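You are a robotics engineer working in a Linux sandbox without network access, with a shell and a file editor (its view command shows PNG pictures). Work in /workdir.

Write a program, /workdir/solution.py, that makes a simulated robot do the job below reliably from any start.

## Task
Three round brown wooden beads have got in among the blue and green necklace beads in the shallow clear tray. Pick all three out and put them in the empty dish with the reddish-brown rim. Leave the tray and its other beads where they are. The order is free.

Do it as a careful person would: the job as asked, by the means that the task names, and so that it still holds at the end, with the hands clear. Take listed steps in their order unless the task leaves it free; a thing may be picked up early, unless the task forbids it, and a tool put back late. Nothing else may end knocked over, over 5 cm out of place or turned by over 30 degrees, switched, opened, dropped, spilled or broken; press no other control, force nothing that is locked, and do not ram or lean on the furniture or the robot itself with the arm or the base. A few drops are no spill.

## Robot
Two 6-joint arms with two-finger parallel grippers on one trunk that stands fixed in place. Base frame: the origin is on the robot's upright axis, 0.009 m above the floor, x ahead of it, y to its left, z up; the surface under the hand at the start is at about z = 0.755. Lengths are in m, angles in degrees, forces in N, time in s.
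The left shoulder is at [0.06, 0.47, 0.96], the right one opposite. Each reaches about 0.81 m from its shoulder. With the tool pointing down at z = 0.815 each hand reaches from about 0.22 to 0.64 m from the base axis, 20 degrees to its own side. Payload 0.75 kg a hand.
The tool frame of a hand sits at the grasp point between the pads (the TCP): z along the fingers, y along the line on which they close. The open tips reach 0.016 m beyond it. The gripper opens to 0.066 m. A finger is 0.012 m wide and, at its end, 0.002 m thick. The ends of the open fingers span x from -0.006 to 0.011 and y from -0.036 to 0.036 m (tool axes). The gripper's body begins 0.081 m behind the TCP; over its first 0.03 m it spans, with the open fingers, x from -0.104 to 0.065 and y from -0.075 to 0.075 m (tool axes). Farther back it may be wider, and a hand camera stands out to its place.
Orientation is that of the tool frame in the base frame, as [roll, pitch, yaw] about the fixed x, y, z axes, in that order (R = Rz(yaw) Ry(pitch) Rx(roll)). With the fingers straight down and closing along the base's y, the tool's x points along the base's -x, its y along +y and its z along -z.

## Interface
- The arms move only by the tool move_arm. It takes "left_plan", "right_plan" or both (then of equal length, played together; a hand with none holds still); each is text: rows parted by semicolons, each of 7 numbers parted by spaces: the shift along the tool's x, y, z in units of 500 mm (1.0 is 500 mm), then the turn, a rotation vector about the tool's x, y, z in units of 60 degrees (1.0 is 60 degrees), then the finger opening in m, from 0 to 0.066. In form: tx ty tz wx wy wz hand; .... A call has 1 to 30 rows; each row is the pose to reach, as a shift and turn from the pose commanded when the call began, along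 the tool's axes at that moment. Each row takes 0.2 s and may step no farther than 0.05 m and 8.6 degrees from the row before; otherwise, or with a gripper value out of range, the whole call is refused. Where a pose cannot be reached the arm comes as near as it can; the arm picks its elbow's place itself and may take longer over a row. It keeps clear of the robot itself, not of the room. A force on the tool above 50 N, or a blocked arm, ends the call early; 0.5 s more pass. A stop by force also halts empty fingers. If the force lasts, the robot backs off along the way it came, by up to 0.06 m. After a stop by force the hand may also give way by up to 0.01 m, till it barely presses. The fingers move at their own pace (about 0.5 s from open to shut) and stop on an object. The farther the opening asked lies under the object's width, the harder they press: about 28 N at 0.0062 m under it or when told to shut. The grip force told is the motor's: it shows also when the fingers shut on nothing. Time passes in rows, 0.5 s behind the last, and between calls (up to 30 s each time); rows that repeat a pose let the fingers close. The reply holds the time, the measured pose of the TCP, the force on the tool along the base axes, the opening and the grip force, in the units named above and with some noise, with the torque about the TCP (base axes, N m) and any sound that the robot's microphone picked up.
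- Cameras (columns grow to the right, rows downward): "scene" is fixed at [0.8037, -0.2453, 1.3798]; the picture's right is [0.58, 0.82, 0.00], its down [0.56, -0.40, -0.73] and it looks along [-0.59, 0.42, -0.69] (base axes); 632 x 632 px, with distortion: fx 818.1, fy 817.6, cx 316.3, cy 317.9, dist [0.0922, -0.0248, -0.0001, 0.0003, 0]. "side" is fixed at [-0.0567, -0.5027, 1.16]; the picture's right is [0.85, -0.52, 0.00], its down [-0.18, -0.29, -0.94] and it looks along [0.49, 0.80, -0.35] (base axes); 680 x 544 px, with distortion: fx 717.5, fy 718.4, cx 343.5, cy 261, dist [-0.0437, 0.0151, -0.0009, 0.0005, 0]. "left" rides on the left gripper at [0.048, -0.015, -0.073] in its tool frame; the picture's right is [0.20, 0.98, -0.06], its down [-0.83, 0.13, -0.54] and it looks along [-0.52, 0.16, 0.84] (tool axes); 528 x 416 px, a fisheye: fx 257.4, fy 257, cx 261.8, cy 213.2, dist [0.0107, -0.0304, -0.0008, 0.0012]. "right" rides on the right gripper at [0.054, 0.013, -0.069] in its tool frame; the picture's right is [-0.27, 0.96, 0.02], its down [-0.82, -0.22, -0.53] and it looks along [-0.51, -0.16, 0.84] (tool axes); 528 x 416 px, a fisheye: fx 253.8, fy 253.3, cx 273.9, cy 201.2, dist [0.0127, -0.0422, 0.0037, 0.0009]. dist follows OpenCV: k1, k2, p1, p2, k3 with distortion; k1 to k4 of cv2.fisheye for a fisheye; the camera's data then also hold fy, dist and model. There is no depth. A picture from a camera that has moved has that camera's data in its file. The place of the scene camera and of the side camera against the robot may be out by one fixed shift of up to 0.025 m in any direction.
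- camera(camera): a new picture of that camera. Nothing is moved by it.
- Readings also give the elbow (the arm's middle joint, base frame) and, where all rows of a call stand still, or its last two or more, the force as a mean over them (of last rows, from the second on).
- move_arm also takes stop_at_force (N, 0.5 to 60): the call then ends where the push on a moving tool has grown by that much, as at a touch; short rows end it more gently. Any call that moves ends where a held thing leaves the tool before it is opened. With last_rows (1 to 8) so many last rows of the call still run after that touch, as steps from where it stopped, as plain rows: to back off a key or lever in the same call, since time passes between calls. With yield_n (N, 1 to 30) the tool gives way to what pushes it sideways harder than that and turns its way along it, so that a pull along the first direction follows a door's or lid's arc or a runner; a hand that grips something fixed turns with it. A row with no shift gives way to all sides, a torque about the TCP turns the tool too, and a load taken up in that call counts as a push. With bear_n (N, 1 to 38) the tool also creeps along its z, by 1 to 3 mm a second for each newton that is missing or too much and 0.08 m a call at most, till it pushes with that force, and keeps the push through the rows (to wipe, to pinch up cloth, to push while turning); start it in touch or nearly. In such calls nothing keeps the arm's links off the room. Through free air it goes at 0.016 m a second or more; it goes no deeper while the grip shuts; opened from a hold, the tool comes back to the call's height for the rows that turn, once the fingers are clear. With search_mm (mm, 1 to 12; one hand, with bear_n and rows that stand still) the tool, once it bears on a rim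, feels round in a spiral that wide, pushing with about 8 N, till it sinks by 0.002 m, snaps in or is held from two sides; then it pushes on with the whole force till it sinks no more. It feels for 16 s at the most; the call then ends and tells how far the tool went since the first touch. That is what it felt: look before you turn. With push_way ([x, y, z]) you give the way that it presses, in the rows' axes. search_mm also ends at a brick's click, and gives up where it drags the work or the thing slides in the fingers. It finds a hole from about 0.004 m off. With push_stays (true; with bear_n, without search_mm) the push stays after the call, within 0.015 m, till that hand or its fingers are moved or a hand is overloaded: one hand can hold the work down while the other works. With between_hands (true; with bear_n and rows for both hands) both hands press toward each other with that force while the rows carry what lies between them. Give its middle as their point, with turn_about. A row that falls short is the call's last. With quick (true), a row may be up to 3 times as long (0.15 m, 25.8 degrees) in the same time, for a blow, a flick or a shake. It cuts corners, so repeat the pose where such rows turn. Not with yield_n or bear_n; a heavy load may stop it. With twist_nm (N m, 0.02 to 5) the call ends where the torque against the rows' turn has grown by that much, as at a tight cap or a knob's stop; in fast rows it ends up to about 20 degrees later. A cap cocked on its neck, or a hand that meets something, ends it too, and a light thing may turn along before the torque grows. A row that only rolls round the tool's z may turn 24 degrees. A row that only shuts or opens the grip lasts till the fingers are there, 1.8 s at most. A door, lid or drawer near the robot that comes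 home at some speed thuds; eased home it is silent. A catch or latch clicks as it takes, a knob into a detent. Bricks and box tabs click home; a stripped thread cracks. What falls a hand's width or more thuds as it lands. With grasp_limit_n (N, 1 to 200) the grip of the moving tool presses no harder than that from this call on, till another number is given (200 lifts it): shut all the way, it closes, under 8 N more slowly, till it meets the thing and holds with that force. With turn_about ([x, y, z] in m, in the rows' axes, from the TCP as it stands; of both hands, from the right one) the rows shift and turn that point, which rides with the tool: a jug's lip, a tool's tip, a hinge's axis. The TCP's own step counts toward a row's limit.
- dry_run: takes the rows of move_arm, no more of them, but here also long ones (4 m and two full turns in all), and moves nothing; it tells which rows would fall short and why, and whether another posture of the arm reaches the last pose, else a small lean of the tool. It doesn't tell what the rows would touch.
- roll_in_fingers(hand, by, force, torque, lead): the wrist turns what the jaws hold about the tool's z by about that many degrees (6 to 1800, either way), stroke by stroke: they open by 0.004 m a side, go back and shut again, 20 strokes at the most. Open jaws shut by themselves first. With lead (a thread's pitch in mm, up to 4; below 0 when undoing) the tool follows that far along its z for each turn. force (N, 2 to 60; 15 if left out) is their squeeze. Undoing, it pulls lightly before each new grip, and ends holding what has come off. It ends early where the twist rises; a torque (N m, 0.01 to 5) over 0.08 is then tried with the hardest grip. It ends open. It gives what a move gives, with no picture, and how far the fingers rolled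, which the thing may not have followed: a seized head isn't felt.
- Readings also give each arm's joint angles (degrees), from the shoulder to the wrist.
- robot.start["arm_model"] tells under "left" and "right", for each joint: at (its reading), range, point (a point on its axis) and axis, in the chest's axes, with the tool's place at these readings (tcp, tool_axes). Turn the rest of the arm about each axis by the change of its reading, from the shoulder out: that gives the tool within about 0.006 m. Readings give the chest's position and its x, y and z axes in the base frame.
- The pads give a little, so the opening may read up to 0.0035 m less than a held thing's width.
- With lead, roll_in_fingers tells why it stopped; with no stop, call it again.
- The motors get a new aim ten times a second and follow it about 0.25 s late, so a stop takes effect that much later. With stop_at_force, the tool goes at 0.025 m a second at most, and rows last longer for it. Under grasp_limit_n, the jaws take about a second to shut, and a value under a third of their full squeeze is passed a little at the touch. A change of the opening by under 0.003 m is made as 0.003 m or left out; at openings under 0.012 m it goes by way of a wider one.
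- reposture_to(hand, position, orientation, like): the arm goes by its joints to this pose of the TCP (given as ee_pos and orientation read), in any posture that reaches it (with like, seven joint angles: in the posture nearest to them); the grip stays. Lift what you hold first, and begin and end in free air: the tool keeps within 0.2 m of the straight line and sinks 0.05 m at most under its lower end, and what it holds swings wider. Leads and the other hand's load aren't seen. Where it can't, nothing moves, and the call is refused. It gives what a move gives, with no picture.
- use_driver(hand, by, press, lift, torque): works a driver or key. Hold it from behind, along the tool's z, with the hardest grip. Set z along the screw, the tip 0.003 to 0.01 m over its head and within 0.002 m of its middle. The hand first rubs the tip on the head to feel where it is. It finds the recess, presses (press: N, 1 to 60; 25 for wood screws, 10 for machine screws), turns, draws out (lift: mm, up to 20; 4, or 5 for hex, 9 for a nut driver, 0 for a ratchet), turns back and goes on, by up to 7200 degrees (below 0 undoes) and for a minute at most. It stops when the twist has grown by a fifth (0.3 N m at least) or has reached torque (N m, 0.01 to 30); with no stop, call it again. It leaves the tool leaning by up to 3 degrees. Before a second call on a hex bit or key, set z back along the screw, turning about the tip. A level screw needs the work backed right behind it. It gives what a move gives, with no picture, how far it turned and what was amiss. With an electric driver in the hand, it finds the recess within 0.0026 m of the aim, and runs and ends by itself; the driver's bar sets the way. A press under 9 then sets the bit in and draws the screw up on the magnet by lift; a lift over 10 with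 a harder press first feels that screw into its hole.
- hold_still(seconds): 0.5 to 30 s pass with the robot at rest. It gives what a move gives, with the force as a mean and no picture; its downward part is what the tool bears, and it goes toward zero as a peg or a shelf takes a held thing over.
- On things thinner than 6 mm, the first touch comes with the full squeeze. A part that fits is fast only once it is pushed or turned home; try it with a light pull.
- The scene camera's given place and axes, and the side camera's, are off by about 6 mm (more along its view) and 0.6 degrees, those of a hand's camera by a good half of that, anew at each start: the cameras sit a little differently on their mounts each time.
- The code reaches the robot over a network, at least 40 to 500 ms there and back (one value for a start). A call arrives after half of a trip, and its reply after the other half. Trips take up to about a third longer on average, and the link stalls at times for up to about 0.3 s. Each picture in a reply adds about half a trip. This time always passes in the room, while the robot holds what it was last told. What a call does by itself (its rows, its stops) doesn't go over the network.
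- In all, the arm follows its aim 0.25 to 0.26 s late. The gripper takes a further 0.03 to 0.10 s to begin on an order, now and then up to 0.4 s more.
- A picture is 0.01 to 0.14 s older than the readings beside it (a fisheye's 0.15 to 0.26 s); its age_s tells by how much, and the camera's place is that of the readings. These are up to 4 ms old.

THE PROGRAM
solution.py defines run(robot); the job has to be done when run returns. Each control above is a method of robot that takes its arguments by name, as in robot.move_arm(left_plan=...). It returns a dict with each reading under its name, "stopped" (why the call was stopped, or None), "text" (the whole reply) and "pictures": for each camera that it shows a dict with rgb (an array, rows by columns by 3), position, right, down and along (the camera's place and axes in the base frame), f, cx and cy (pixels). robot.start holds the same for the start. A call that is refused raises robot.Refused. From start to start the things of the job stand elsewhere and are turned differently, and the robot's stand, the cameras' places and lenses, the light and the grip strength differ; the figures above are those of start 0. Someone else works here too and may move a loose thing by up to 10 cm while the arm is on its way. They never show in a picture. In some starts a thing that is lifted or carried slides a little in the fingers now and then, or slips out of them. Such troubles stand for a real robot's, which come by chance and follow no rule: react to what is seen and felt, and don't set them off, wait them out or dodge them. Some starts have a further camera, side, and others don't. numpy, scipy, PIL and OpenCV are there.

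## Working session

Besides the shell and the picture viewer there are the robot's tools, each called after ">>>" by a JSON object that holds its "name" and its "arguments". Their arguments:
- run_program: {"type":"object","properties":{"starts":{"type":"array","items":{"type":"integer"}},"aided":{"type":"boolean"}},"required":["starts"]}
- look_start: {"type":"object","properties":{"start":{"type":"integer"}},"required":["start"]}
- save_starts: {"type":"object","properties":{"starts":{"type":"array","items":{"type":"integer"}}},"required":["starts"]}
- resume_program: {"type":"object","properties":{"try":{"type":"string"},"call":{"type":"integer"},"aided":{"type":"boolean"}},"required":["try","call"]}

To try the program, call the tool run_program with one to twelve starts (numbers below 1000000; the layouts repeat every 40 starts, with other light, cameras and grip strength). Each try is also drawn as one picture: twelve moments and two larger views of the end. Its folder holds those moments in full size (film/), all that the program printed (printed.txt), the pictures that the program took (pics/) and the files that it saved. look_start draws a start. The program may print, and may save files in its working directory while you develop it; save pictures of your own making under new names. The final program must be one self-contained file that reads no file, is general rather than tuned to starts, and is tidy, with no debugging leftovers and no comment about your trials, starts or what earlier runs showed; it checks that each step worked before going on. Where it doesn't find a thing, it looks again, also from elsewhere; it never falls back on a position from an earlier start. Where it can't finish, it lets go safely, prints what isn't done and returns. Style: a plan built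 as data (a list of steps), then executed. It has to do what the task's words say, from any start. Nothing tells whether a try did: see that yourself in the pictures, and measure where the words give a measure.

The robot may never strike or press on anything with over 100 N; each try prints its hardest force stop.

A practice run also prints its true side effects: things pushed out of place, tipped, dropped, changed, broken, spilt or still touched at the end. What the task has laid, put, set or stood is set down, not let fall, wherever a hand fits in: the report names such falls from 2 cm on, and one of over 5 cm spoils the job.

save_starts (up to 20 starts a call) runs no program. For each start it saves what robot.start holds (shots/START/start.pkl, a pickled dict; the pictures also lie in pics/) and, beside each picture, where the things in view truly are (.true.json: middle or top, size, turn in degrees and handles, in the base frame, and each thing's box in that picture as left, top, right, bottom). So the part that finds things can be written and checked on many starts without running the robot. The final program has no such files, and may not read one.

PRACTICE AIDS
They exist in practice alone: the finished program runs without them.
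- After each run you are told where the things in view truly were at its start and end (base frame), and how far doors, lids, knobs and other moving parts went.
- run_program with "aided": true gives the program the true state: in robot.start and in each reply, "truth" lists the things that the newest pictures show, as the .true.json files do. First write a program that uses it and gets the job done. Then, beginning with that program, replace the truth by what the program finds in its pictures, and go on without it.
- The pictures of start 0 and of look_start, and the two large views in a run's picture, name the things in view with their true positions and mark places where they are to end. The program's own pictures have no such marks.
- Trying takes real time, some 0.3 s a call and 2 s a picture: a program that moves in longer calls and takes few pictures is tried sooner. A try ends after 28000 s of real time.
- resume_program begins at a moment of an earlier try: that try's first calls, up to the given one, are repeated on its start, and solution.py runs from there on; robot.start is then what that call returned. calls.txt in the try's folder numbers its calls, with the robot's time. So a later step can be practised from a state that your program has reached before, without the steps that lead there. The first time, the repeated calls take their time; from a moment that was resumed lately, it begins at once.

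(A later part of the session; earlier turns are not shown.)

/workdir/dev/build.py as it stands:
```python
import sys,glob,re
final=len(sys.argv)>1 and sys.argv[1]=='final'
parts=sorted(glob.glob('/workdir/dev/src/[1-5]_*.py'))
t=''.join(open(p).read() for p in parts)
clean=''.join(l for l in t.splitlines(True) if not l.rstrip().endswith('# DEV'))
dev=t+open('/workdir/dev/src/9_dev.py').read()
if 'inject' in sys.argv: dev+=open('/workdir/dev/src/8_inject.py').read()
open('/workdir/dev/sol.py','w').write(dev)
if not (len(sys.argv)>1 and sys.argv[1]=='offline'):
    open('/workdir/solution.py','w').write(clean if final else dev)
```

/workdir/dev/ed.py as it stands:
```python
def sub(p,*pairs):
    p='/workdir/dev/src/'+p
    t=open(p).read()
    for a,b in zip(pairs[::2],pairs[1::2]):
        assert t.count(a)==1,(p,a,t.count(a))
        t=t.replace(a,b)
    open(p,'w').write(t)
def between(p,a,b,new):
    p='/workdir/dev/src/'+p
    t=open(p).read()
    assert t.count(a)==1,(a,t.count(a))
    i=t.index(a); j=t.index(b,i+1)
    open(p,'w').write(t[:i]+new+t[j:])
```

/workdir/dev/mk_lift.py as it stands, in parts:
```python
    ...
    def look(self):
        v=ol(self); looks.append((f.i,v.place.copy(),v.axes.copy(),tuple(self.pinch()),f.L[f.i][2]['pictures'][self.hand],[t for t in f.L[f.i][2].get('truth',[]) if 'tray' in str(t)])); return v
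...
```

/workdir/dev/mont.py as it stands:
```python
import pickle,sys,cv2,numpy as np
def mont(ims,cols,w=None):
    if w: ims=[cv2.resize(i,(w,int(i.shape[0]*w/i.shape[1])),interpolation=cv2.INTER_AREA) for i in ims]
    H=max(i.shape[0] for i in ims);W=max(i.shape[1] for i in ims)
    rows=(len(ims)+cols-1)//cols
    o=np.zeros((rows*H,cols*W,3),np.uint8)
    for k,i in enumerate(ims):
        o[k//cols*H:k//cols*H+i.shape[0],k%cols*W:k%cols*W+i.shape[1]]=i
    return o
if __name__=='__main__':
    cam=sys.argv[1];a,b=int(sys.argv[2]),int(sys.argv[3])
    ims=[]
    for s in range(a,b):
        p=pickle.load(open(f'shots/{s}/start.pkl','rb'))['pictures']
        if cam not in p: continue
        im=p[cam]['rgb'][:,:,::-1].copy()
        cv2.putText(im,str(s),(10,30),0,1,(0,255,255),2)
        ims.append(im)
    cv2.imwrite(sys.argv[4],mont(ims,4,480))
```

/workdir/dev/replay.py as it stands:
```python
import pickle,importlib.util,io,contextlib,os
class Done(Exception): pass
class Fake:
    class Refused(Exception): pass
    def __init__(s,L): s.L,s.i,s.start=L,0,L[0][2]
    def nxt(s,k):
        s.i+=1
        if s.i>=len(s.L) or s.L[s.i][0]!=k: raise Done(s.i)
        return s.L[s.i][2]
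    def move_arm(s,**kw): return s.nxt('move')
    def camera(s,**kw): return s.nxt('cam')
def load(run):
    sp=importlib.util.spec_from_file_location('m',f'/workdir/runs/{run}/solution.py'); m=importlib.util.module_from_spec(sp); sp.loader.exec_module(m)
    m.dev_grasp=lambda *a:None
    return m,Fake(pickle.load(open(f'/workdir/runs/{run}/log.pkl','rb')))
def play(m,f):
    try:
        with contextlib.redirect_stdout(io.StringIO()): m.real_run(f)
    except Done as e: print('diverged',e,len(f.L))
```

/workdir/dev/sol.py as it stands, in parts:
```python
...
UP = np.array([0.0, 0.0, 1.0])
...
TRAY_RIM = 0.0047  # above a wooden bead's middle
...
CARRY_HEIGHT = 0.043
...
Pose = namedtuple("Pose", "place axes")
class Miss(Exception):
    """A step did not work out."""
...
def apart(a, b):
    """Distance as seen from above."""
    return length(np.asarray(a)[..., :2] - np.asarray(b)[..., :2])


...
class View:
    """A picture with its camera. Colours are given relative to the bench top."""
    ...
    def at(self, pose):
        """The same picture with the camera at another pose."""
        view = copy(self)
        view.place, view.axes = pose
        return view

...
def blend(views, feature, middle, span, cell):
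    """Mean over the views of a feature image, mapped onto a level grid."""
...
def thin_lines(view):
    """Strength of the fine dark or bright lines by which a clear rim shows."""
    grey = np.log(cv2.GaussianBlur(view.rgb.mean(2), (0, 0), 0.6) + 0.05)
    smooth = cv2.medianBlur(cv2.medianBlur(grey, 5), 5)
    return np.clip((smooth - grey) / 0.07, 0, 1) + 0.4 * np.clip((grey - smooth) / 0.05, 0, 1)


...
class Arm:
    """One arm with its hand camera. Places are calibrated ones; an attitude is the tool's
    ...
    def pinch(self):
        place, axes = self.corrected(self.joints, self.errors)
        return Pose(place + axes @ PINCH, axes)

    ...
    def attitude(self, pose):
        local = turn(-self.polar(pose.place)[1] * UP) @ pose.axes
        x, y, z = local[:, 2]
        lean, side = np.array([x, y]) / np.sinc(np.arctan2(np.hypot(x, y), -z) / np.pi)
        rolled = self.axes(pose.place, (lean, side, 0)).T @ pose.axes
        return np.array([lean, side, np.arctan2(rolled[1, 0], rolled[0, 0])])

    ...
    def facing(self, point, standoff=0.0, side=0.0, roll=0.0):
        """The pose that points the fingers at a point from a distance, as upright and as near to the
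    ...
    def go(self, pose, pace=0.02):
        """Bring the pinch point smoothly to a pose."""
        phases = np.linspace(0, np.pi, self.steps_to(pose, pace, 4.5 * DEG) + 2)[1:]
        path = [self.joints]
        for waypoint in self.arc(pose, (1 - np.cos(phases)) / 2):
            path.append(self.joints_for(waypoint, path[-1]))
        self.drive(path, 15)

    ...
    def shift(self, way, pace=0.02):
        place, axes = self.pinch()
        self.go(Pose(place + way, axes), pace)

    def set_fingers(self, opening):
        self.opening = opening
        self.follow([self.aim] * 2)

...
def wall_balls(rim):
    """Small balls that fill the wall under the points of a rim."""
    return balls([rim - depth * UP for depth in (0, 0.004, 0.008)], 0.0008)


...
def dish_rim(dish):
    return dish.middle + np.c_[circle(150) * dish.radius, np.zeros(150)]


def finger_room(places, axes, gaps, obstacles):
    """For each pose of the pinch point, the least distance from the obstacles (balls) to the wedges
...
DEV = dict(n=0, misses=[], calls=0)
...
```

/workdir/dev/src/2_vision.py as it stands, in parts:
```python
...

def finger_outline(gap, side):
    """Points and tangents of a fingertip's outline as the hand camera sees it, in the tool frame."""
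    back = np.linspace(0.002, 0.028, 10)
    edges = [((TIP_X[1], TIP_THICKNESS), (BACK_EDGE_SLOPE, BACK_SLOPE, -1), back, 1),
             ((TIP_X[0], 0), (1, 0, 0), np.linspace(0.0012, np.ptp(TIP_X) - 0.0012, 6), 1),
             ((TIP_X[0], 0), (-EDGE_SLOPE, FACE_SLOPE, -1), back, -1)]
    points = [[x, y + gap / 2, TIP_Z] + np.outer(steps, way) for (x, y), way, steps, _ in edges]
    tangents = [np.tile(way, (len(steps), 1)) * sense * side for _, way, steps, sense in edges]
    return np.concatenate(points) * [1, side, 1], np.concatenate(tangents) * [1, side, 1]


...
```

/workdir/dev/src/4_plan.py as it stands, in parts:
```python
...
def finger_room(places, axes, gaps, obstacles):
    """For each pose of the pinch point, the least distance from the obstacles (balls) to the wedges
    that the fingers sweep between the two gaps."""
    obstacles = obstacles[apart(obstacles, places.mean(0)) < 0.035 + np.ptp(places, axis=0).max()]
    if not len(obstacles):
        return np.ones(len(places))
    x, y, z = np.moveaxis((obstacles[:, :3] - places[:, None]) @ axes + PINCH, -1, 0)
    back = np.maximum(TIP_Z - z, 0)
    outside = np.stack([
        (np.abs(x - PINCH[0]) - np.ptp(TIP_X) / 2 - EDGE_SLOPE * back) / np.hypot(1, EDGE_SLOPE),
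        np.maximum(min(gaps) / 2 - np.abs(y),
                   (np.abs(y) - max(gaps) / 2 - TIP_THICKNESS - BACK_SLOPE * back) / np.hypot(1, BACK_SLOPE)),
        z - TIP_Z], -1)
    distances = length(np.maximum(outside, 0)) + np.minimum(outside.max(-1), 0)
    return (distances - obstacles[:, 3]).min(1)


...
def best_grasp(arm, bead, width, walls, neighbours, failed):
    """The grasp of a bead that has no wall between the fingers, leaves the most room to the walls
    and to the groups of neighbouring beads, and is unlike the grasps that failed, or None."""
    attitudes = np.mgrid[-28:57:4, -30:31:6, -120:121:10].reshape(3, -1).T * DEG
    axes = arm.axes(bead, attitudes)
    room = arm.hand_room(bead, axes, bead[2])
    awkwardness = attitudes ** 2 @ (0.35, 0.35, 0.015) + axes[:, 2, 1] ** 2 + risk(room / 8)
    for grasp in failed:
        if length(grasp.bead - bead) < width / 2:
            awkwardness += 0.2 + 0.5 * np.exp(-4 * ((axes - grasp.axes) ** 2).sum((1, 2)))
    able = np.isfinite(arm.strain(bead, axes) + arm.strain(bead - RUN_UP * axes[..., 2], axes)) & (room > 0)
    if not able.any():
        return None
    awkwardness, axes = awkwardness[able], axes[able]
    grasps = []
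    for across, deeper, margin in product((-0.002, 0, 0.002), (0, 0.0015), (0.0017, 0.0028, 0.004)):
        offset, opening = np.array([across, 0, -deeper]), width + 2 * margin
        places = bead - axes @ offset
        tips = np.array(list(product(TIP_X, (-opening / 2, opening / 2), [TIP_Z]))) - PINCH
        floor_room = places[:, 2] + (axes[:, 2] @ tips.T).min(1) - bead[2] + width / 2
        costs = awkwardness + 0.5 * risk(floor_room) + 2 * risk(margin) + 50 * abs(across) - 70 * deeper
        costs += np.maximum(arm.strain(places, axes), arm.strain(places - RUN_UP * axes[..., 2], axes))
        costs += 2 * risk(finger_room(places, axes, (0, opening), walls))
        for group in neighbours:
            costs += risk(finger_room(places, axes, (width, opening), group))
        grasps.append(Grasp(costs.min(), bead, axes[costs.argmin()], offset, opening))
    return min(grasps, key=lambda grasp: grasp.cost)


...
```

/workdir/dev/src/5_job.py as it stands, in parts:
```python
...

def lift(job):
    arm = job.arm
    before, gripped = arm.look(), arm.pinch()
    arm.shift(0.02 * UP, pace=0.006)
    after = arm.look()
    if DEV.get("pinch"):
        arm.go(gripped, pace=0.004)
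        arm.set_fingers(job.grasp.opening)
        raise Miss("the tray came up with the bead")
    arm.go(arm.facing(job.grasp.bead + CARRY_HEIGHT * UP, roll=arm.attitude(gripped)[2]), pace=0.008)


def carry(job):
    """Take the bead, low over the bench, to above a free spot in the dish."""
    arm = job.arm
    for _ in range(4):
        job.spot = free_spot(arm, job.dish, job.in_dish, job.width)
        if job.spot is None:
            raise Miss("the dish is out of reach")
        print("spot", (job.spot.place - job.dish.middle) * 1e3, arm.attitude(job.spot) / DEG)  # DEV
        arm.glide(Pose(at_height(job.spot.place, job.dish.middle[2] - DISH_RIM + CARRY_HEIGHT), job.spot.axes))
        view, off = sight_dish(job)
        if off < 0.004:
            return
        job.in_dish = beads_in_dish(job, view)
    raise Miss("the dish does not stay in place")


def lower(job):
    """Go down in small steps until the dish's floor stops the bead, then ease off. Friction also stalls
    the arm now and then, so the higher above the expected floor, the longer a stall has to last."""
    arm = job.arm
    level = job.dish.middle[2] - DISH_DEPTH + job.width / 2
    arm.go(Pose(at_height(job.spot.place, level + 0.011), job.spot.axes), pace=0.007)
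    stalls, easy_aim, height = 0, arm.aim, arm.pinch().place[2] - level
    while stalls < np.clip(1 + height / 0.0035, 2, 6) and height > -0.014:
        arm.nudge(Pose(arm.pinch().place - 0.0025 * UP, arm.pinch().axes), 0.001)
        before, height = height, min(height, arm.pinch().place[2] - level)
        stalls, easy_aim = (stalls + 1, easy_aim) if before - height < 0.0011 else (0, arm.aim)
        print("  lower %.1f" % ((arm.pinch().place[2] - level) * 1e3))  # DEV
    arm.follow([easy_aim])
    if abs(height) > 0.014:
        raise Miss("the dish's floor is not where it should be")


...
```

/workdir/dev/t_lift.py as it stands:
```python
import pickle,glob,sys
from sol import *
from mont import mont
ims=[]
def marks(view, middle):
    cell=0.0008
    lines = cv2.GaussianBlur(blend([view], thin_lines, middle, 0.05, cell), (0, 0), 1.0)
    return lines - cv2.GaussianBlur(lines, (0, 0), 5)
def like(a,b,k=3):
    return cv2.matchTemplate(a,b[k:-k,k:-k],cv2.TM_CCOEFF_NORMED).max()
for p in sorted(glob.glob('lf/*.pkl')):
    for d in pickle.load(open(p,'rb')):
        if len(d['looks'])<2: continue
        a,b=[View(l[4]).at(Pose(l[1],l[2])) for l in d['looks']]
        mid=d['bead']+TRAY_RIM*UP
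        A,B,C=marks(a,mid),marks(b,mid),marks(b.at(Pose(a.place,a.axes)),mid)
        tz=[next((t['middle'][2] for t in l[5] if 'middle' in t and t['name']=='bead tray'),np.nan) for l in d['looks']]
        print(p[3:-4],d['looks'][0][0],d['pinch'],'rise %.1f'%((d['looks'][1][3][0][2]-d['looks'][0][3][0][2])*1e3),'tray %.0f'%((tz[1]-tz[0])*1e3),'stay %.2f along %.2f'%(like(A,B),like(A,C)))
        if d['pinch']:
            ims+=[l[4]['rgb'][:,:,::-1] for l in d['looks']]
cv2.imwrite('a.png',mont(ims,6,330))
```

```bash
cd /workdir/dev; sed -i "s/'middle'/'centre'/g" t_lift.py; python t_lift.py | grep True
```

```text
026_start104 41 True rise 18.0 tray 18 stay 0.30 along 0.91
026_start104 118 True rise 20.4 tray 21 stay 0.21 along 0.92
026_start333333 44 True rise 18.5 tray 16 stay 0.10 along 0.35
026_start333333 164 True rise 19.2 tray 19 stay 0.33 along 0.95
026_start47 43 True rise 19.2 tray 0 stay 0.25 along 0.04
026_start47 114 True rise 21.1 tray 22 stay -0.02 along 0.53
026_start47 190 True rise 18.4 tray 18 stay 0.09 along 0.75
026_start68012 91 True rise 19.0 tray 19 stay 0.14 along 0.87
026_start68012 169 True rise 18.8 tray 18 stay 0.10 along 0.83
026_start700032 93 True rise 19.5 tray 20 stay 0.06 along 0.80
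026_start700032 156 True rise 16.2 tray 15 stay 0.02 along 0.22
026_start700032 231 True rise 17.2 tray 8 stay 0.03 along 0.20
```

View /workdir/dev/a.png

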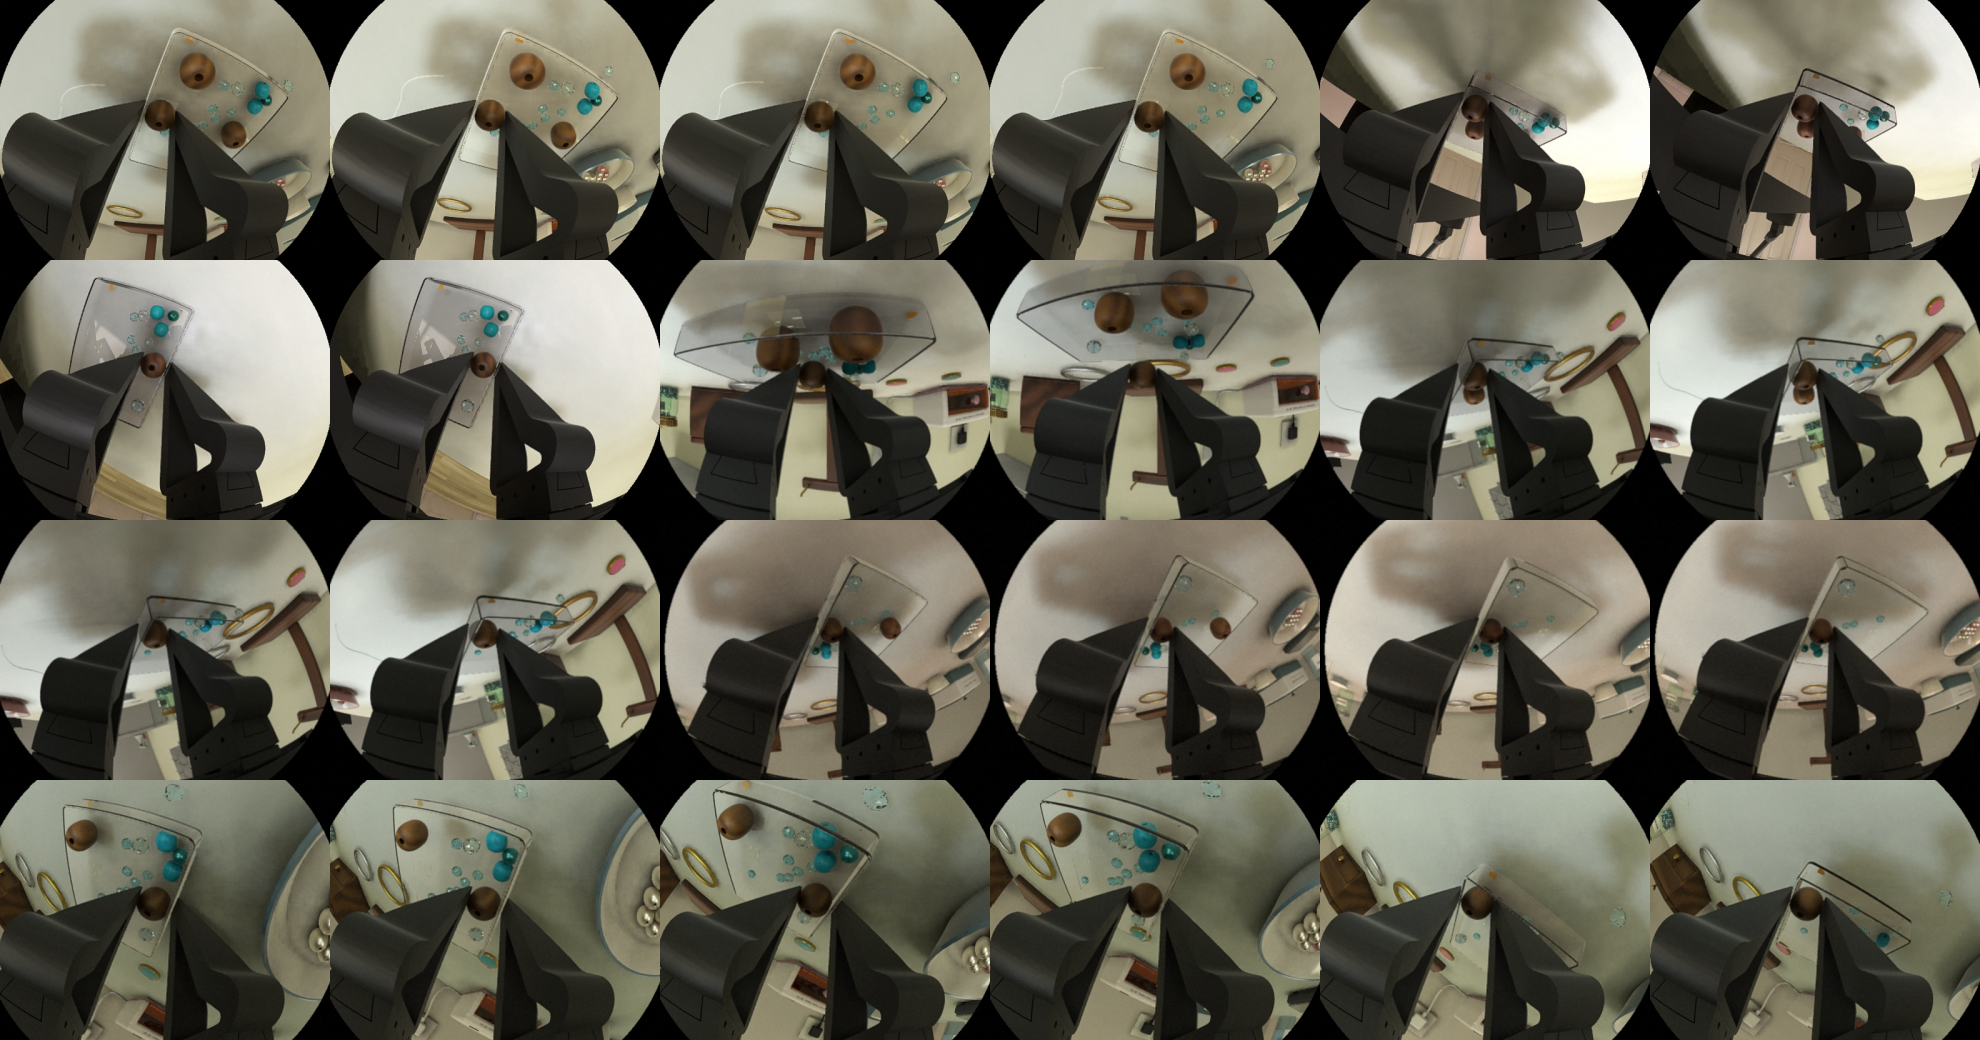

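```bash
cd /workdir/dev; cat > t_lift2.py <<'E'
import pickle,glob,sys
from sol import *
cases=[]
for p in sorted(glob.glob('lf/*.pkl')):
    for d in pickle.load(open(p,'rb')):
        if len(d['looks'])<2: continue
        a,b=[View(l[4]).at(Pose(l[1],l[2])) for l in d['looks'][:2]]
        tz=[l[5][0]['centre'][2] if l[5] else 0 for l in d['looks']]
        cases.append((tz[1]-tz[0]>0.004 and tz[0]>0,a,b,d))
def detail(s1,s2,clip):
    def f(view):
        g=np.log(view.rgb[...,0]+0.05)
        return np.clip(cv2.GaussianBlur(g,(0,0),s1)-cv2.GaussianBlur(g,(0,0),s2),-clip,clip)
    return f
def tl(s1,s2):
    def f(view):
        g=thin_lines(view)
        return cv2.GaussianBlur(g,(0,0),s1)-cv2.GaussianBlur(g,(0,0),s2)
    return f
def test(name,feat,h,span,cell,k):
    r=[]
    for pos,a,b,d in cases:
        mid=d['bead']+h*UP
        A,B,C=[blend([v],feat,mid,span,cell).astype(np.float32) for v in (a,b,b.at(Pose(a.place,a.axes)))]
        s,al=[cv2.matchTemplate(A,X[k:-k,k:-k],cv2.TM_CCOEFF_NORMED).max() for X in (B,C)]
        r.append((pos,al-s))
    r=np.array(r); print(name,h,span,k,'pos',np.round(np.sort(r[r[:,0]>0,1])[:4],2),'neg',np.round(np.sort(r[r[:,0]==0,1])[-4:],2),flush=True)
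if __name__=='__main__':
  for name,feat in (('d1.5',detail(1.5,5,0.05)),('d2.5',detail(2.5,7,0.05)),('tl1.5',tl(1.5,6)),('tl3',tl(3,10)),('blue',blueness)):
    for h in (TRAY_RIM,-0.003):
        for span,k in ((0.05,3),(0.08,3),(0.05,5)):
            test(name,feat,h,span,0.001,k)
E
python t_lift2.py
```

```text
d1.5 0.0047 0.05 3 pos [0.15 0.3  0.35 0.65] neg [0.18 0.22 0.28 0.31]
d1.5 0.0047 0.08 3 pos [0.02 0.12 0.21 0.45] neg [0.13 0.15 0.16 0.19]
d1.5 0.0047 0.05 5 pos [0.14 0.29 0.34 0.63] neg [0.19 0.21 0.25 0.32]
d1.5 -0.003 0.05 3 pos [0.18 0.29 0.3  0.58] neg [0.09 0.12 0.19 0.23]
d1.5 -0.003 0.08 3 pos [0.08 0.15 0.17 0.41] neg [0.13 0.16 0.21 0.22]
d1.5 -0.003 0.05 5 pos [0.19 0.26 0.28 0.53] neg [0.11 0.11 0.14 0.23]
d2.5 0.0047 0.05 3 pos [0.24 0.39 0.45 0.58] neg [0.21 0.29 0.32 0.45]
d2.5 0.0047 0.08 3 pos [0.   0.07 0.18 0.39] neg [0.2  0.21 0.23 0.24]
d2.5 0.0047 0.05 5 pos [0.23 0.37 0.45 0.5 ] neg [0.21 0.28 0.32 0.47]
d2.5 -0.003 0.05 3 pos [0.23 0.39 0.43 0.53] neg [0.1  0.12 0.24 0.26]
d2.5 -0.003 0.08 3 pos [0.12 0.16 0.18 0.37] neg [0.18 0.2  0.21 0.23]
d2.5 -0.003 0.05 5 pos [0.24 0.36 0.42 0.45] neg [0.09 0.15 0.2  0.23]
tl1.5 0.0047 0.05 3 pos [0.03 0.07 0.2  0.58] neg [-0.16 -0.12 -0.1  -0.1 ]
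tl1.5 0.0047 0.08 3 pos [-0.07  0.03  0.12  0.39] neg [-0.14 -0.13 -0.11 -0.05]
tl1.5 0.0047 0.05 5 pos [0.03 0.06 0.21 0.5 ] neg [-0.11 -0.11 -0.08 -0.06]
tl1.5 -0.003 0.05 3 pos [0.03 0.09 0.17 0.47] neg [-0.05 -0.04 -0.04  0.05]
tl1.5 -0.003 0.08 3 pos [-0.07  0.06  0.07  0.38] neg [-0.01  0.03  0.03  0.05]
tl1.5 -0.003 0.05 5 pos [0.06 0.07 0.16 0.43] neg [-0.05 -0.05 -0.04  0.01]
tl3 0.0047 0.05 3 pos [0.1  0.27 0.43 0.6 ] neg [-0.14 -0.14 -0.1  -0.07]
tl3 0.0047 0.08 3 pos [-0.31  0.    0.26  0.44] neg [-0.15 -0.13 -0.1  -0.05]
tl3 0.0047 0.05 5 pos [0.05 0.2  0.45 0.58] neg [-0.09 -0.08 -0.07 -0.01]
tl3 -0.003 0.05 3 pos [0.18 0.19 0.41 0.46] neg [-0.14 -0.13 -0.13  0.11]
tl3 -0.003 0.08 3 pos [-0.11  0.14  0.24  0.49] neg [-0.15 -0.13 -0.11 -0.09]
tl3 -0.003 0.05 5 pos [0.11 0.17 0.4  0.46] neg [-0.13 -0.08 -0.07  0.11]
blue 0.0047 0.05 3 pos [0.36 0.36 0.4  0.47] neg [-0.03  0.04  0.15  0.23]
blue 0.0047 0.08 3 pos [-0.12  0.07  0.26  0.38] neg [0.02 0.05 0.06 0.13]
blue 0.0047 0.05 5 pos [0.31 0.4  0.41 0.49] neg [-0.04  0.1   0.13  0.16]
blue -0.003 0.05 3 pos [0.34 0.35 0.39 0.46] neg [-0.12 -0.11 -0.1   0.03]
blue -0.003 0.08 3 pos [-0.03  0.24  0.29  0.34] neg [-0.13 -0.07 -0.05 -0.  ]
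blue -0.003 0.05 5 pos [0.38 0.39 0.43 0.44] neg [-0.07 -0.06 -0.03 -0.01]
```

```bash
cd /workdir/dev; cat > t_rim.py <<'E'
import sys,pickle,os
import replay, numpy as np
for run in sys.argv[1:]:
    m,f=replay.load(run); out=[]
    olower=m.lower; osend=m.Arm.send; J={}
    def send(self,aims):
        osend(self,aims)
        if J:
            job=J['job']; p=self.pinch(); level=job.dish.middle[2]-m.DISH_DEPTH+job.width/2
            P=np.array([p.place,p.place+[0,0,.1]]); A=np.array([p.axes]*2)
            r=[m.finger_room(P,A,(0,g),m.wall_balls(m.dish_rim(job.dish)))[0]*1e3 for g in (job.width,job.width+m.RELEASE)]
            d=(p.place-job.spot.place)*1e3
            out[-1].append('%.1f(%.0f,%.0f|%.0f,%.0f)'%((p.place[2]-level)*1e3,*r,d[0],d[1]))
    m.Arm.send=send
    def lower(job):
        out.append([str(np.round(job.arm.attitude(job.spot)/m.DEG)),str(np.round(job.dish.middle[:2]*1e3))]); J['job']=job
        try: olower(job)
        finally: J.clear()
    m.lower=lower
    replay.play(m,f)
    print(run+'\n'+'\n'.join(' '.join(o) for o in out),flush=True)
E
echo 025_start700032 026_start700032 026_start104 026_start333333 026_start47 025_start700004 012_start42 012_start75| OMP_NUM_THREADS=1 xargs -P2 -n2 python t_rim.py
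```

```text
025_start700032
[ 52.  -6. -30.] [ 515. -132.] 12.4(-2,-4|-0,2) 11.5(-3,-5|-0,2) 9.3(-4,-6|-0,3) 9.2(-5,-7|0,3) 9.3(-5,-7|0,1) 9.4(-5,-7|1,1) 9.6(-5,-7|2,0) 9.4(-5,-7|2,1)
[ 44.  -6. -30.] [ 512. -121.] 11.2(-2,-4|-0,-0) 12.5(-1,-3|-0,-1) 12.7(-1,-3|1,-1) 7.2(-5,-7|-0,-0) 7.2(-5,-7|1,-1) 7.4(-4,-7|1,-2) 7.3(-5,-7|2,-3) 7.0(-5,-7|2,-3) 7.1(-5,-7|2,-3)
[ 38.  -6. -15.] [ 502. -104.] 6.7(6,4|-4,5) 5.5(5,3|-4,5) 3.2(3,2|-3,5) 2.9(3,2|-2,4) 3.1(3,2|-2,3) 3.1(3,2|-2,3)
026_start104
[ 40.   0. -15.] [ 300. -169.] 9.3(10,8|-1,1) 7.2(8,6|-1,1) 5.3(6,4|0,1) 3.6(5,3|1,-0) 3.7(5,3|1,-1) 3.9(5,3|2,-2) 3.9(5,3|2,-3) 3.9(5,3|2,-3)
[ 38.  -6. -30.] [ 303. -164.] 11.7(10,8|-0,1) 9.1(7,6|-1,1) 6.9(5,3|-0,0) 7.1(6,4|-0,-0) 4.8(3,1|0,0) 4.7(4,2|0,-1) 4.9(4,2|1,-2) 4.7(4,2|1,-4) 4.6(4,2|1,-4)
[ 32.  -6. -15.] [ 306. -161.] 15.7(17,15|0,-1) 8.6(10,8|-1,2) 8.4(10,8|-0,1) 5.0(6,4|-1,2) 4.5(6,4|-1,2) 4.4(6,4|-1,1) 4.3(7,5|0,-2) 4.3(7,5|-0,-1)
026_start700032
[ 52.   6. -45.] [ 515. -132.] 14.6(-2,-3|0,1) 14.7(-2,-3|0,1) 9.9(-5,-7|-0,2) 8.5(-6,-8|-0,2) 8.5(-7,-8|1,1) 8.6(-7,-8|1,1) 8.5(-7,-8|1,0) 8.7(-7,-8|2,-1) 8.4(-7,-8|1,0)
[ 48.  -6. -30.] [ 513. -122.] 11.6(0,-1|-2,2) 8.1(-3,-4|-2,2) 8.9(-2,-3|-1,2) 6.8(-3,-5|-1,2) 7.3(-3,-5|-0,0) 7.3(-3,-5|0,0) 7.4(-3,-5|1,0) 7.3(-4,-5|1,0)
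[ 44.  -6. -30.] [ 514. -116.] 21.8(9,7|1,-1) 18.9(7,4|2,-2) 17.3(5,3|3,-3) 16.5(4,2|3,-3) 10.7(-1,-3|2,-2) 10.7(-1,-3|2,-2) 10.4(-1,-3|3,-3) 10.7(-1,-3|4,-3) 10.7(-1,-3|4,-4) 9.3(-2,-4|3,-3)
026_start333333
[ 0.  0. -0.] [418. 387.] 12.0(20,16|2,0) 10.4(20,16|2,0) 6.7(18,14|2,0) 5.1(17,13|2,0) 2.7(16,13|3,0) 2.8(16,12|4,-0) 2.0(15,12|5,-0) 2.1(16,12|4,-0)
[0. 0. 0.] [418. 386.] 13.3(18,16|-0,-2) 11.4(18,16|0,-2) 8.2(15,13|-0,-2) 5.8(15,13|-0,-2) 4.3(16,13|2,-3) 4.0(17,15|4,-3) 3.2(17,15|5,-3) 3.0(17,14|5,-3)
[ 0.  0. -0.] [421. 386.] 11.9(20,17|-2,-0) 9.3(18,15|-0,-0) 6.9(17,14|-0,-1) 4.6(16,13|0,-1) 3.2(15,12|1,-1) 3.1(14,11|4,-1) 3.2(13,10|5,-1) 3.2(13,10|5,-1)
012_start42
[ 40.   0. -15.] [ 348. -173.] 12.6(11,9|-1,-1) 9.7(8,6|-1,-1) 7.6(6,4|-1,-0) 6.9(6,3|-1,-2) 2.5(1,-0|-1,-1) 2.0(1,-1|-1,-1) 2.1(1,-0|-1,-2) 2.0(1,-0|-1,-2)
[ 40.   0. -15.] [ 351. -169.] 13.0(16,14|1,-1) 11.0(15,14|3,-1) 10.3(15,13|2,-1) 5.3(10,8|2,0) 4.2(9,8|2,-1) 4.0(9,8|2,-1) 4.0(9,8|3,-2) 4.0(9,8|3,-2)
[32.  0. -0.] [ 353. -164.] 12.2(15,13|-1,-0) 9.2(12,10|-2,1) 5.5(8,7|-2,1) 5.5(9,8|-1,-0) 5.5(9,8|-1,-1) 5.6(10,8|-1,-2) 5.7(10,9|-0,-2)
026_start47
[12. -0. -0.] [478.  66.] 9.6(22,21|-2,0) 7.8(22,20|-2,0) 5.0(21,19|-2,0) 3.7(21,19|-2,0) 3.0(20,18|-1,-1) 1.9(19,17|-1,-1) 1.9(19,17|-1,-1)
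[ 6.  0. -0.] [478.  67.] 9.4(18,15|-2,1) 7.5(17,14|-1,2) 5.3(16,13|-1,1) 2.5(14,11|-1,1) 0.9(13,10|-1,2) 0.8(13,10|-1,2) 0.7(13,10|-0,1) 0.7(13,10|-0,1)
[ 6. -0.  0.] [478.  67.] 10.2(19,16|-1,1) 5.4(17,14|-1,2) 4.7(17,13|-0,1) 3.0(16,13|0,1) 0.6(15,12|0,1) 0.1(15,12|1,1) -0.0(15,12|1,1) -0.1(15,12|1,1)
012_start75
[ 38.  -6. -15.] [ 336. -176.] 15.0(15,12|-0,-2) 14.5(15,11|0,-3) 13.0(14,11|-0,-3) 11.2(14,11|0,-3) 8.5(14,10|-0,-2) 3.8(11,8|-1,-1) -0.5(8,5|-1,-1) -1.0(7,5|-1,-1) -0.8(8,5|0,-2) -0.7(8,6|0,-2)
[ 40.  -0. -30.] [ 338. -174.] 13.6(16,13|-1,-0) 10.0(13,10|-1,0) 7.4(10,7|-1,0) 3.9(7,4|-1,1) 2.3(5,2|-2,1) 0.1(3,0|-1,-0) 0.1(3,1|-1,-1) 0.1(3,1|-0,-2) 0.1(3,1|-0,-2)
[32. -0. -0.] [ 341. -174.] 12.3(18,16|-1,-0) 10.4(16,15|-1,-0) 8.3(14,13|-1,-0) 3.1(10,8|-2,1) 3.1(10,9|-1,-1) 1.6(9,8|-1,-1) 1.5(9,8|-0,-2) 1.8(10,9|1,-4) 1.8(10,9|1,-3)
025_start700004
[32. -0. -0.] [468. -67.] 12.1(21,18|0,1) 9.5(21,18|0,0) 7.5(21,18|0,1) 4.2(20,17|-0,1) 3.4(20,17|0,1) 3.4(20,17|0,0) 3.4(20,17|0,0)
[30.  0. -0.] [467. -69.] 10.5(18,15|-1,0) 8.9(17,14|-1,0) 5.8(15,12|-0,0) 3.6(14,11|-0,-0) 2.1(13,10|-1,-0) 2.0(13,10|0,-1) 2.0(13,9|1,-1) 1.9(13,9|1,-1)
[24.  0.  0.] [468. -68.] 13.8(24,23|-1,-1) 10.8(22,20|-1,-1) 8.3(20,18|-1,-1) 4.4(16,15|-2,0) 2.5(15,13|-1,0) 2.6(15,14|-1,-0) 2.6(15,14|-1,-1) 2.6(15,14|-1,-1)
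```

```bash
cd /workdir/dev; cat > t_lift3.py <<'E'
from t_lift2 import *
for h in (-0.003,-0.005):
  for span in (0.05,0.06):
    P=[(pos,[blend([v],blueness,d['bead']+h*UP,span,0.001).astype(np.float32) for v in (a,b,b.at(Pose(a.place,a.axes)))]) for pos,a,b,d in cases]
    for th in (0.0,0.2,0.33):
      for k in (5,):
        r=[]
        for pos,ims in P:
            A,B,C=[np.maximum(x-th,0) for x in ims]
            s,al=[cv2.matchTemplate(A,X[k:-k,k:-k],cv2.TM_CCORR).max()/(np.linalg.norm(A)*np.linalg.norm(X)+5) for X in (B,C)]
            r.append((pos,al-s,(A*A).sum()))
        r=np.array(r); print(h,span,th,k,'pos',np.round(np.sort(r[r[:,0]>0,1])[:4],2),'neg',np.round(np.sort(r[r[:,0]==0,1])[-4:],2),np.sort(r[:,2])[[0,1,2,3,-1]].round(),flush=True)
E
python t_lift3.py
```

```text
-0.003 0.05 0.0 5 pos [0.25 0.32 0.34 0.36] neg [-0.04  0.02  0.04  0.11] [ 42.  56.  77.  97. 528.]
-0.003 0.05 0.2 5 pos [0.3  0.33 0.34 0.43] neg [-0.08 -0.05 -0.05  0.03] [ 14.  21.  21.  28. 252.]
-0.003 0.05 0.33 5 pos [0.29 0.3  0.34 0.41] neg [-0.15 -0.14 -0.05  0.02] [  6.  10.  12.  13. 139.]
-0.003 0.06 0.0 5 pos [0.24 0.31 0.34 0.34] neg [-0.04  0.06  0.11  0.12] [ 56.  81.  92. 112. 645.]
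-0.003 0.06 0.2 5 pos [0.23 0.33 0.35 0.44] neg [-0.15 -0.03 -0.01  0.06] [ 21.  22.  31.  31. 301.]
-0.003 0.06 0.33 5 pos [0.22 0.3  0.36 0.44] neg [-0.15 -0.15 -0.12  0.06] [ 10.  10.  13.  15. 162.]
-0.005 0.05 0.0 5 pos [0.21 0.26 0.32 0.33] neg [-0.06 -0.06  0.08  0.14] [ 44.  45.  72.  99. 465.]
-0.005 0.05 0.2 5 pos [0.31 0.31 0.32 0.32] neg [-0.15 -0.14 -0.04  0.08] [ 15.  15.  21.  25. 219.]
-0.005 0.05 0.33 5 pos [0.29 0.29 0.3  0.3 ] neg [-0.17 -0.17 -0.13  0.07] [  6.   8.  10.  12. 121.]
-0.005 0.06 0.0 5 pos [0.27 0.3  0.33 0.33] neg [-0.09 -0.05  0.06  0.11] [ 58.  86.  94. 114. 681.]
-0.005 0.06 0.2 5 pos [0.26 0.32 0.35 0.41] neg [-0.16 -0.1  -0.06 -0.04] [ 22.  23.  32.  33. 320.]
-0.005 0.06 0.33 5 pos [0.25 0.29 0.35 0.42] neg [-0.16 -0.13 -0.11 -0.1 ] [ 10.  10.  15.  16. 174.]
```

```bash
cd /workdir/dev; python - <<'E'
from ed import *
sub('2_vision.py','''def finger_outline(gap, side):''','''def rose_with_hand(before, after, middle):
    """Whether the small beads around middle kept their place in the picture rather than on the bench."""
    def pattern(view):
        return np.maximum(blend([view], blueness, middle, 0.05, 0.001) - 0.2, 0)

    def likeness(a, b):
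        return cv2.matchTemplate(a, b[5:-5, 5:-5], cv2.TM_CCORR).max() / (np.linalg.norm(a) * np.linalg.norm(b) + 5)

    stayed, rose = (likeness(pattern(before), pattern(view))
                    for view in (after, after.at(Pose(before.place, before.axes))))
    print("rose %.2f" % (rose - stayed))  # DEV
    return rose > stayed + 0.2


def finger_outline(gap, side):''')
sub('4_plan.py','''    obstacles = obstacles[apart(obstacles, places.mean(0)) < 0.035 + np.ptp(places, axis=0).max()]
    if not len(obstacles):
        return np.ones(len(places))
''','','''    return (distances - obstacles[:, 3]).min(1)
''','''    return (distances - obstacles[:, 3]).min(1, initial=1)
''','''    awkwardness, axes = awkwardness[able], axes[able]
''','''    awkwardness, axes = awkwardness[able], axes[able]
    walls, *neighbours = (group[apart(group, bead) < 0.04] for group in (walls, *neighbours))
''')
between('5_job.py','def lift(job):','def carry(job):','''def lift(job):
    """Lift the bead a little and make sure that the tray stays down, then lift it clear."""
    arm = job.arm
    before, gripped = arm.look(), arm.pinch()
    arm.shift(0.02 * UP, pace=0.006)
    if rose_with_hand(before, arm.look(), job.grasp.bead - job.width / 4 * UP):
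        arm.go(gripped, pace=0.004)
        arm.set_fingers(job.grasp.opening)
        raise Miss("the tray came up with the bead")
    arm.go(arm.facing(job.grasp.bead + CARRY_HEIGHT * UP, roll=arm.attitude(gripped)[2]), pace=0.008)


''')
sub('5_job.py','''def lower(job):
''','''def at_rim(job):
    """Whether the fingers have come down to the dish's rim, as they do if the hand has to lean far."""
    place, axes = job.arm.pinch()
    return finger_room(place[None], axes[None], (0, job.width), wall_balls(dish_rim(job.dish)))[0] < 0


def lower(job):
''','''and height > -0.014:
''','''and height > -0.014:
        if height < 0.013 and at_rim(job):
            break
''')
E
python build.py inject
```

```text
(no output)
```

>>> {"name": "run_program", "arguments": {"starts": [700032,4242,150030,20417], "aided": true}}

```text
start 700032: the program ran to its end; ended at 346 s after 201 calls; force stops 0; side effects: none; picture: runs/027_start700032/film.png
truly, at the start (base frame, m): wooden bead middle [0.688, 0.213, 0.783], turned 179.0 degrees; sorting dish top [0.524, -0.128, 0.777], turned 166.0 degrees; wooden bead middle [0.708, 0.174, 0.783], turned -178.0 degrees; wooden bead middle [0.671, 0.157, 0.783], turned -73.0 degrees; bead tray middle [0.698, 0.189, 0.781], turned -164.0 degrees; sorting dish middle [0.524, -0.128, 0.786], turned 166.0 degrees; large pearl bead middle [0.583, 0.274, 0.783], turned -8.0 degrees; large pearl bead middle [0.593, 0.282, 0.783], turned 66.0 degrees; large pearl bead middle [0.59, 0.294, 0.783], turned -45.0 degrees; large pearl bead middle [0.605, 0.265, 0.783], turned 140.0 degrees; pearl dish middle [0.598, 0.283, 0.786], turned -119.0 degrees; large pearl bead middle [0.604, 0.278, 0.783], turned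 177.0 degrees; large pearl bead middle [0.602, 0.29, 0.783], turned -146.0 degrees; large pearl bead middle [0.599, 0.302, 0.783], turned -8.0 degrees; large pearl bead middle [0.616, 0.273, 0.783], turned -82.0 degrees; large pearl bead middle [0.614, 0.286, 0.783], turned -45.0 degrees
truly, at the end (base frame, m): wooden bead middle [0.519, -0.112, 0.786], turned 134.0 degrees; sorting dish top [0.528, -0.111, 0.777], turned 165.0 degrees; wooden bead middle [0.495, -0.096, 0.786], turned -59.0 degrees; wooden bead middle [0.507, -0.08, 0.787], turned 58.0 degrees; bead tray middle [0.7, 0.185, 0.781], turned -160.0 degrees; power key of the scale middle [0.517, 0.515, 0.793], slid to -0.0 (shut 0.0, open 0.002); tare key of the scale middle [0.538, 0.444, 0.793], slid to -0.0 (shut 0.0, open 0.002); bead scale middle [0.574, 0.493, 0.785], turned -74.0 degrees
truly, parts that move: power key of the scale slides from 0 (shut) to 2 (open) mm: -0 at the start, -0 to -0 on the way, -0 at the end; tare key of the scale slides from 0 (shut) to 2 (open) mm: -0 at the start, -0 to -0 on the way, -0 at the end
Done: all three wooden beads lie in the dish.
SUMMARY calls 202 time 346.2 cpu 21 ['90 lift: the tray came up with the bead', '158 lift: the tray came up with the bead']

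start 4242: the program ran to its end; ended at 486 s after 267 calls; force stops 0; side effects: bead blue was pushed out of place; picture: runs/027_start4242/film.png
truly, at the start (base frame, m): wooden bead middle [0.509, 0.017, 0.735], turned -122.0 degrees; sorting dish top [0.346, -0.179, 0.729], turned 43.0 degrees; wooden bead middle [0.54, 0.037, 0.735], turned 103.0 degrees; wooden bead middle [0.547, -0.011, 0.735], turned 147.0 degrees; bead tray middle [0.532, 0.014, 0.732], turned -105.0 degrees; sorting dish middle [0.346, -0.179, 0.737], turned 43.0 degrees; beading line middle [0.481, -0.081, 0.727]; small crystal bead middle [0.486, -0.094, 0.728], turned 36.0 degrees; small crystal bead middle [0.489, -0.098, 0.728], turned 61.0 degrees; crystal bead middle [0.452, -0.242, 0.73], turned -60.0 degrees; large pearl bead middle [0.452, 0.172, 0.735], turned 12.0 degrees; large pearl bead middle [0.451, 0.183, 0.735], turned 49.0 degrees; speckled bead middle [0.449, -0.253, 0.731], turned 51.0 degrees; pearl bead middle [0.495, -0.103, 0.729], turned 18.0 degrees; large pearl bead middle [0.464, 0.157, 0.735], turned 49.0 degrees; large pearl bead middle [0.463, 0.168, 0.735], turned 123.0 degrees
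truly, at the end (base frame, m): wooden bead middle [0.347, -0.174, 0.738], turned -142.0 degrees; sorting dish top [0.348, -0.18, 0.729], turned 43.0 degrees; wooden bead middle [0.334, -0.197, 0.738], turned 138.0 degrees; wooden bead middle [0.365, -0.191, 0.738], turned -172.0 degrees; bead tray middle [0.523, -0.002, 0.732], turned -109.0 degrees; lid middle [0.531, 0.573, 0.907], turned -52.0 degrees; tare key of the scale middle [0.445, 0.385, 0.743], slid to -0.0 (shut 0.0, open 0.001); tweezers middle [0.454, -0.412, 0.73], turned 18.0 degrees; leaf of the tweezers middle [0.447, -0.409, 0.73], turned to -0.0 degrees (shut 0.0, open 5.0); bottle of distilled water middle [0.531, 0.573, 0.818], turned -52.0 degrees; power key of the scale middle [0.489, 0.435, 0.743], slid to -0.0 (shut 0.0, open 0.001); chain-nose pliers middle [0.501, -0.504, 0.73], turned -47.0 degrees; arm of the pliers middle [0.509, -0.475, 0.73], turned to 0.0 degrees (shut 0.0, open 30.0); bead scale middle [0.5, 0.381, 0.736], turned -131.0 degrees; pearl bead middle [0.45, -0.281, 0.73], turned 24.0 degrees; pearl bead middle [0.48, -0.308, 0.73], turned -97.0 degrees
truly, parts that move: leaf of the tweezers turns from 0 (shut) to 5 (open) degrees: -0 at the start, -0 to -0 on the way, -0 at the end; arm of the pliers turns from 0 (shut) to 30 (open) degrees: 0 at the start, 0 to 0 on the way, 0 at the end; tare key of the scale slides from 0 (shut) to 1 (open) mm: -0 at the start, -0 to -0 on the way, -0 at the end; power key of the scale slides from 0 (shut) to 1 (open) mm: -0 at the start, -0 to -0 on the way, -0 at the end
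Done: all three wooden beads lie in the dish.
SUMMARY calls 268 time 486.1 cpu 25 ['89 lift: there is no bead between the fingers', '119 close in: the fingers do not settle on the bead', '145 lift: the tray came up with the bead', '215 lift: the tray came up with the bead']

start 150030: the program ran to its end; ended at 377 s after 220 calls; force stops 0; side effects: none; picture: runs/027_start150030/film.png
truly, at the start (base frame, m): wooden bead middle [0.619, 0.087, 0.862], turned -55.0 degrees; sorting dish top [0.471, 0.036, 0.856], turned 138.0 degrees; wooden bead middle [0.639, 0.126, 0.862], turned 50.0 degrees; wooden bead middle [0.667, 0.113, 0.862], turned -45.0 degrees; bead tray middle [0.633, 0.109, 0.859], turned -38.0 degrees; sorting dish middle [0.471, 0.036, 0.866], turned 138.0 degrees; large pearl bead middle [0.545, 0.267, 0.862], turned 10.0 degrees; large pearl bead middle [0.546, 0.289, 0.862], turned -27.0 degrees; large pearl bead middle [0.552, 0.278, 0.862], turned 84.0 degrees; pearl dish middle [0.557, 0.281, 0.866], turned -101.0 degrees; large pearl bead middle [0.552, 0.3, 0.862], turned 10.0 degrees; large pearl bead middle [0.558, 0.289, 0.862], turned -128.0 degrees; large pearl bead middle [0.565, 0.278, 0.862], turned -165.0 degrees; large pearl bead middle [0.57, 0.266, 0.862], turned 158.0 degrees; large pearl bead middle [0.565, 0.3, 0.862], turned -64.0 degrees; large pearl bead middle [0.571, 0.289, 0.862], turned -27.0 degrees
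truly, at the end (base frame, m): wooden bead middle [0.454, 0.019, 0.866], turned 26.0 degrees; sorting dish top [0.473, 0.032, 0.856], turned 138.0 degrees; wooden bead middle [0.484, 0.017, 0.866], turned 8.0 degrees; wooden bead middle [0.477, 0.046, 0.865], turned 31.0 degrees; bead tray middle [0.633, 0.11, 0.859], turned -42.0 degrees; large pearl bead middle [0.552, 0.3, 0.862], turned 10.0 degrees; large pearl bead middle [0.546, 0.289, 0.862], turned -27.0 degrees; large pearl bead middle [0.565, 0.3, 0.862], turned -64.0 degrees; large pearl bead middle [0.558, 0.289, 0.862], turned -128.0 degrees; large pearl bead middle [0.552, 0.278, 0.862], turned 84.0 degrees; large pearl bead middle [0.545, 0.267, 0.862], turned 10.0 degrees
Done: all three wooden beads lie in the dish.
SUMMARY calls 221 time 376.5 cpu 23 ['100 lift: the tray came up with the bead', '168 lift: the tray came up with the bead']

start 20417: the program ran to its end; ended at 409 s after 252 calls; force stops 0; side effects: none; picture: runs/027_start20417/film.png
truly, at the start (base frame, m): wooden bead middle [0.412, -0.082, 0.756], turned 54.0 degrees; sorting dish top [0.316, -0.242, 0.75], turned -45.0 degrees; wooden bead middle [0.372, -0.077, 0.756], turned -49.0 degrees; wooden bead middle [0.378, -0.047, 0.756], turned -110.0 degrees; bead tray middle [0.388, -0.078, 0.753], turned 71.0 degrees; sorting dish middle [0.316, -0.242, 0.758], turned -45.0 degrees; faceted bead middle [0.391, -0.344, 0.752], turned -4.0 degrees; crystal bead middle [0.379, -0.346, 0.751], turned -41.0 degrees; pearl bead middle [0.4, -0.348, 0.751], turned 33.0 degrees; pearl bead middle [0.386, -0.351, 0.751], turned -142.0 degrees; pearl bead middle [0.393, -0.353, 0.751], turned 80.0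 degrees; speckled bead middle [0.38, -0.357, 0.752], turned 70.0 degrees; small crystal bead middle [0.374, -0.351, 0.749], turned 33.0 degrees; pearl bead middle [0.388, -0.359, 0.751], turned 144.0 degrees; small crystal bead middle [0.4, -0.355, 0.749], turned 107.0 degrees; crystal bead middle [0.396, -0.361, 0.751], turned 70.0 degrees
truly, at the end (base frame, m): wooden bead middle [0.335, -0.223, 0.758], turned 123.0 degrees; sorting dish top [0.318, -0.24, 0.75], turned -45.0 degrees; wooden bead middle [0.3, -0.259, 0.758], turned -13.0 degrees; wooden bead middle [0.309, -0.236, 0.758], turned -43.0 degrees; bead tray middle [0.391, -0.083, 0.753], turned 71.0 degrees; power key of the scale middle [0.378, 0.343, 0.764], slid to -0.0 (shut 0.0, open 0.001); faceted bead middle [0.38, -0.384, 0.752], turned -4.0 degrees; oval bead middle [0.387, -0.375, 0.754], turned -41.0 degrees; pearl bead middle [0.39, -0.384, 0.751], turned 43.0 degrees; pearl bead middle [0.378, -0.372, 0.751], turned -105.0 degrees; pearl bead middle [0.374, -0.365, 0.751], turned -31.0 degrees; bead box middle [0.404, -0.376, 0.759], turned -78.0 degrees; pearl bead middle [0.382, -0.365, 0.751], turned 107.0 degrees; speckled bead middle [0.38, -0.357, 0.752], turned 70.0 degrees; pearl bead middle [0.39, -0.366, 0.751], turned -179.0 degrees; speckled bead middle [0.397, -0.37, 0.752], turned 33.0 degrees
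truly, parts that move: power key of the scale slides from 0 (shut) to 1 (open) mm: -0 at the start, -0 to -0 on the way, -0 at the end
Done: all three wooden beads lie in the dish.
SUMMARY calls 253 time 409.0 cpu 31 ['49 lift: the tray came up with the bead', '126 lift: the tray came up with the bead', '197 lift: the tray came up with the bead']
```

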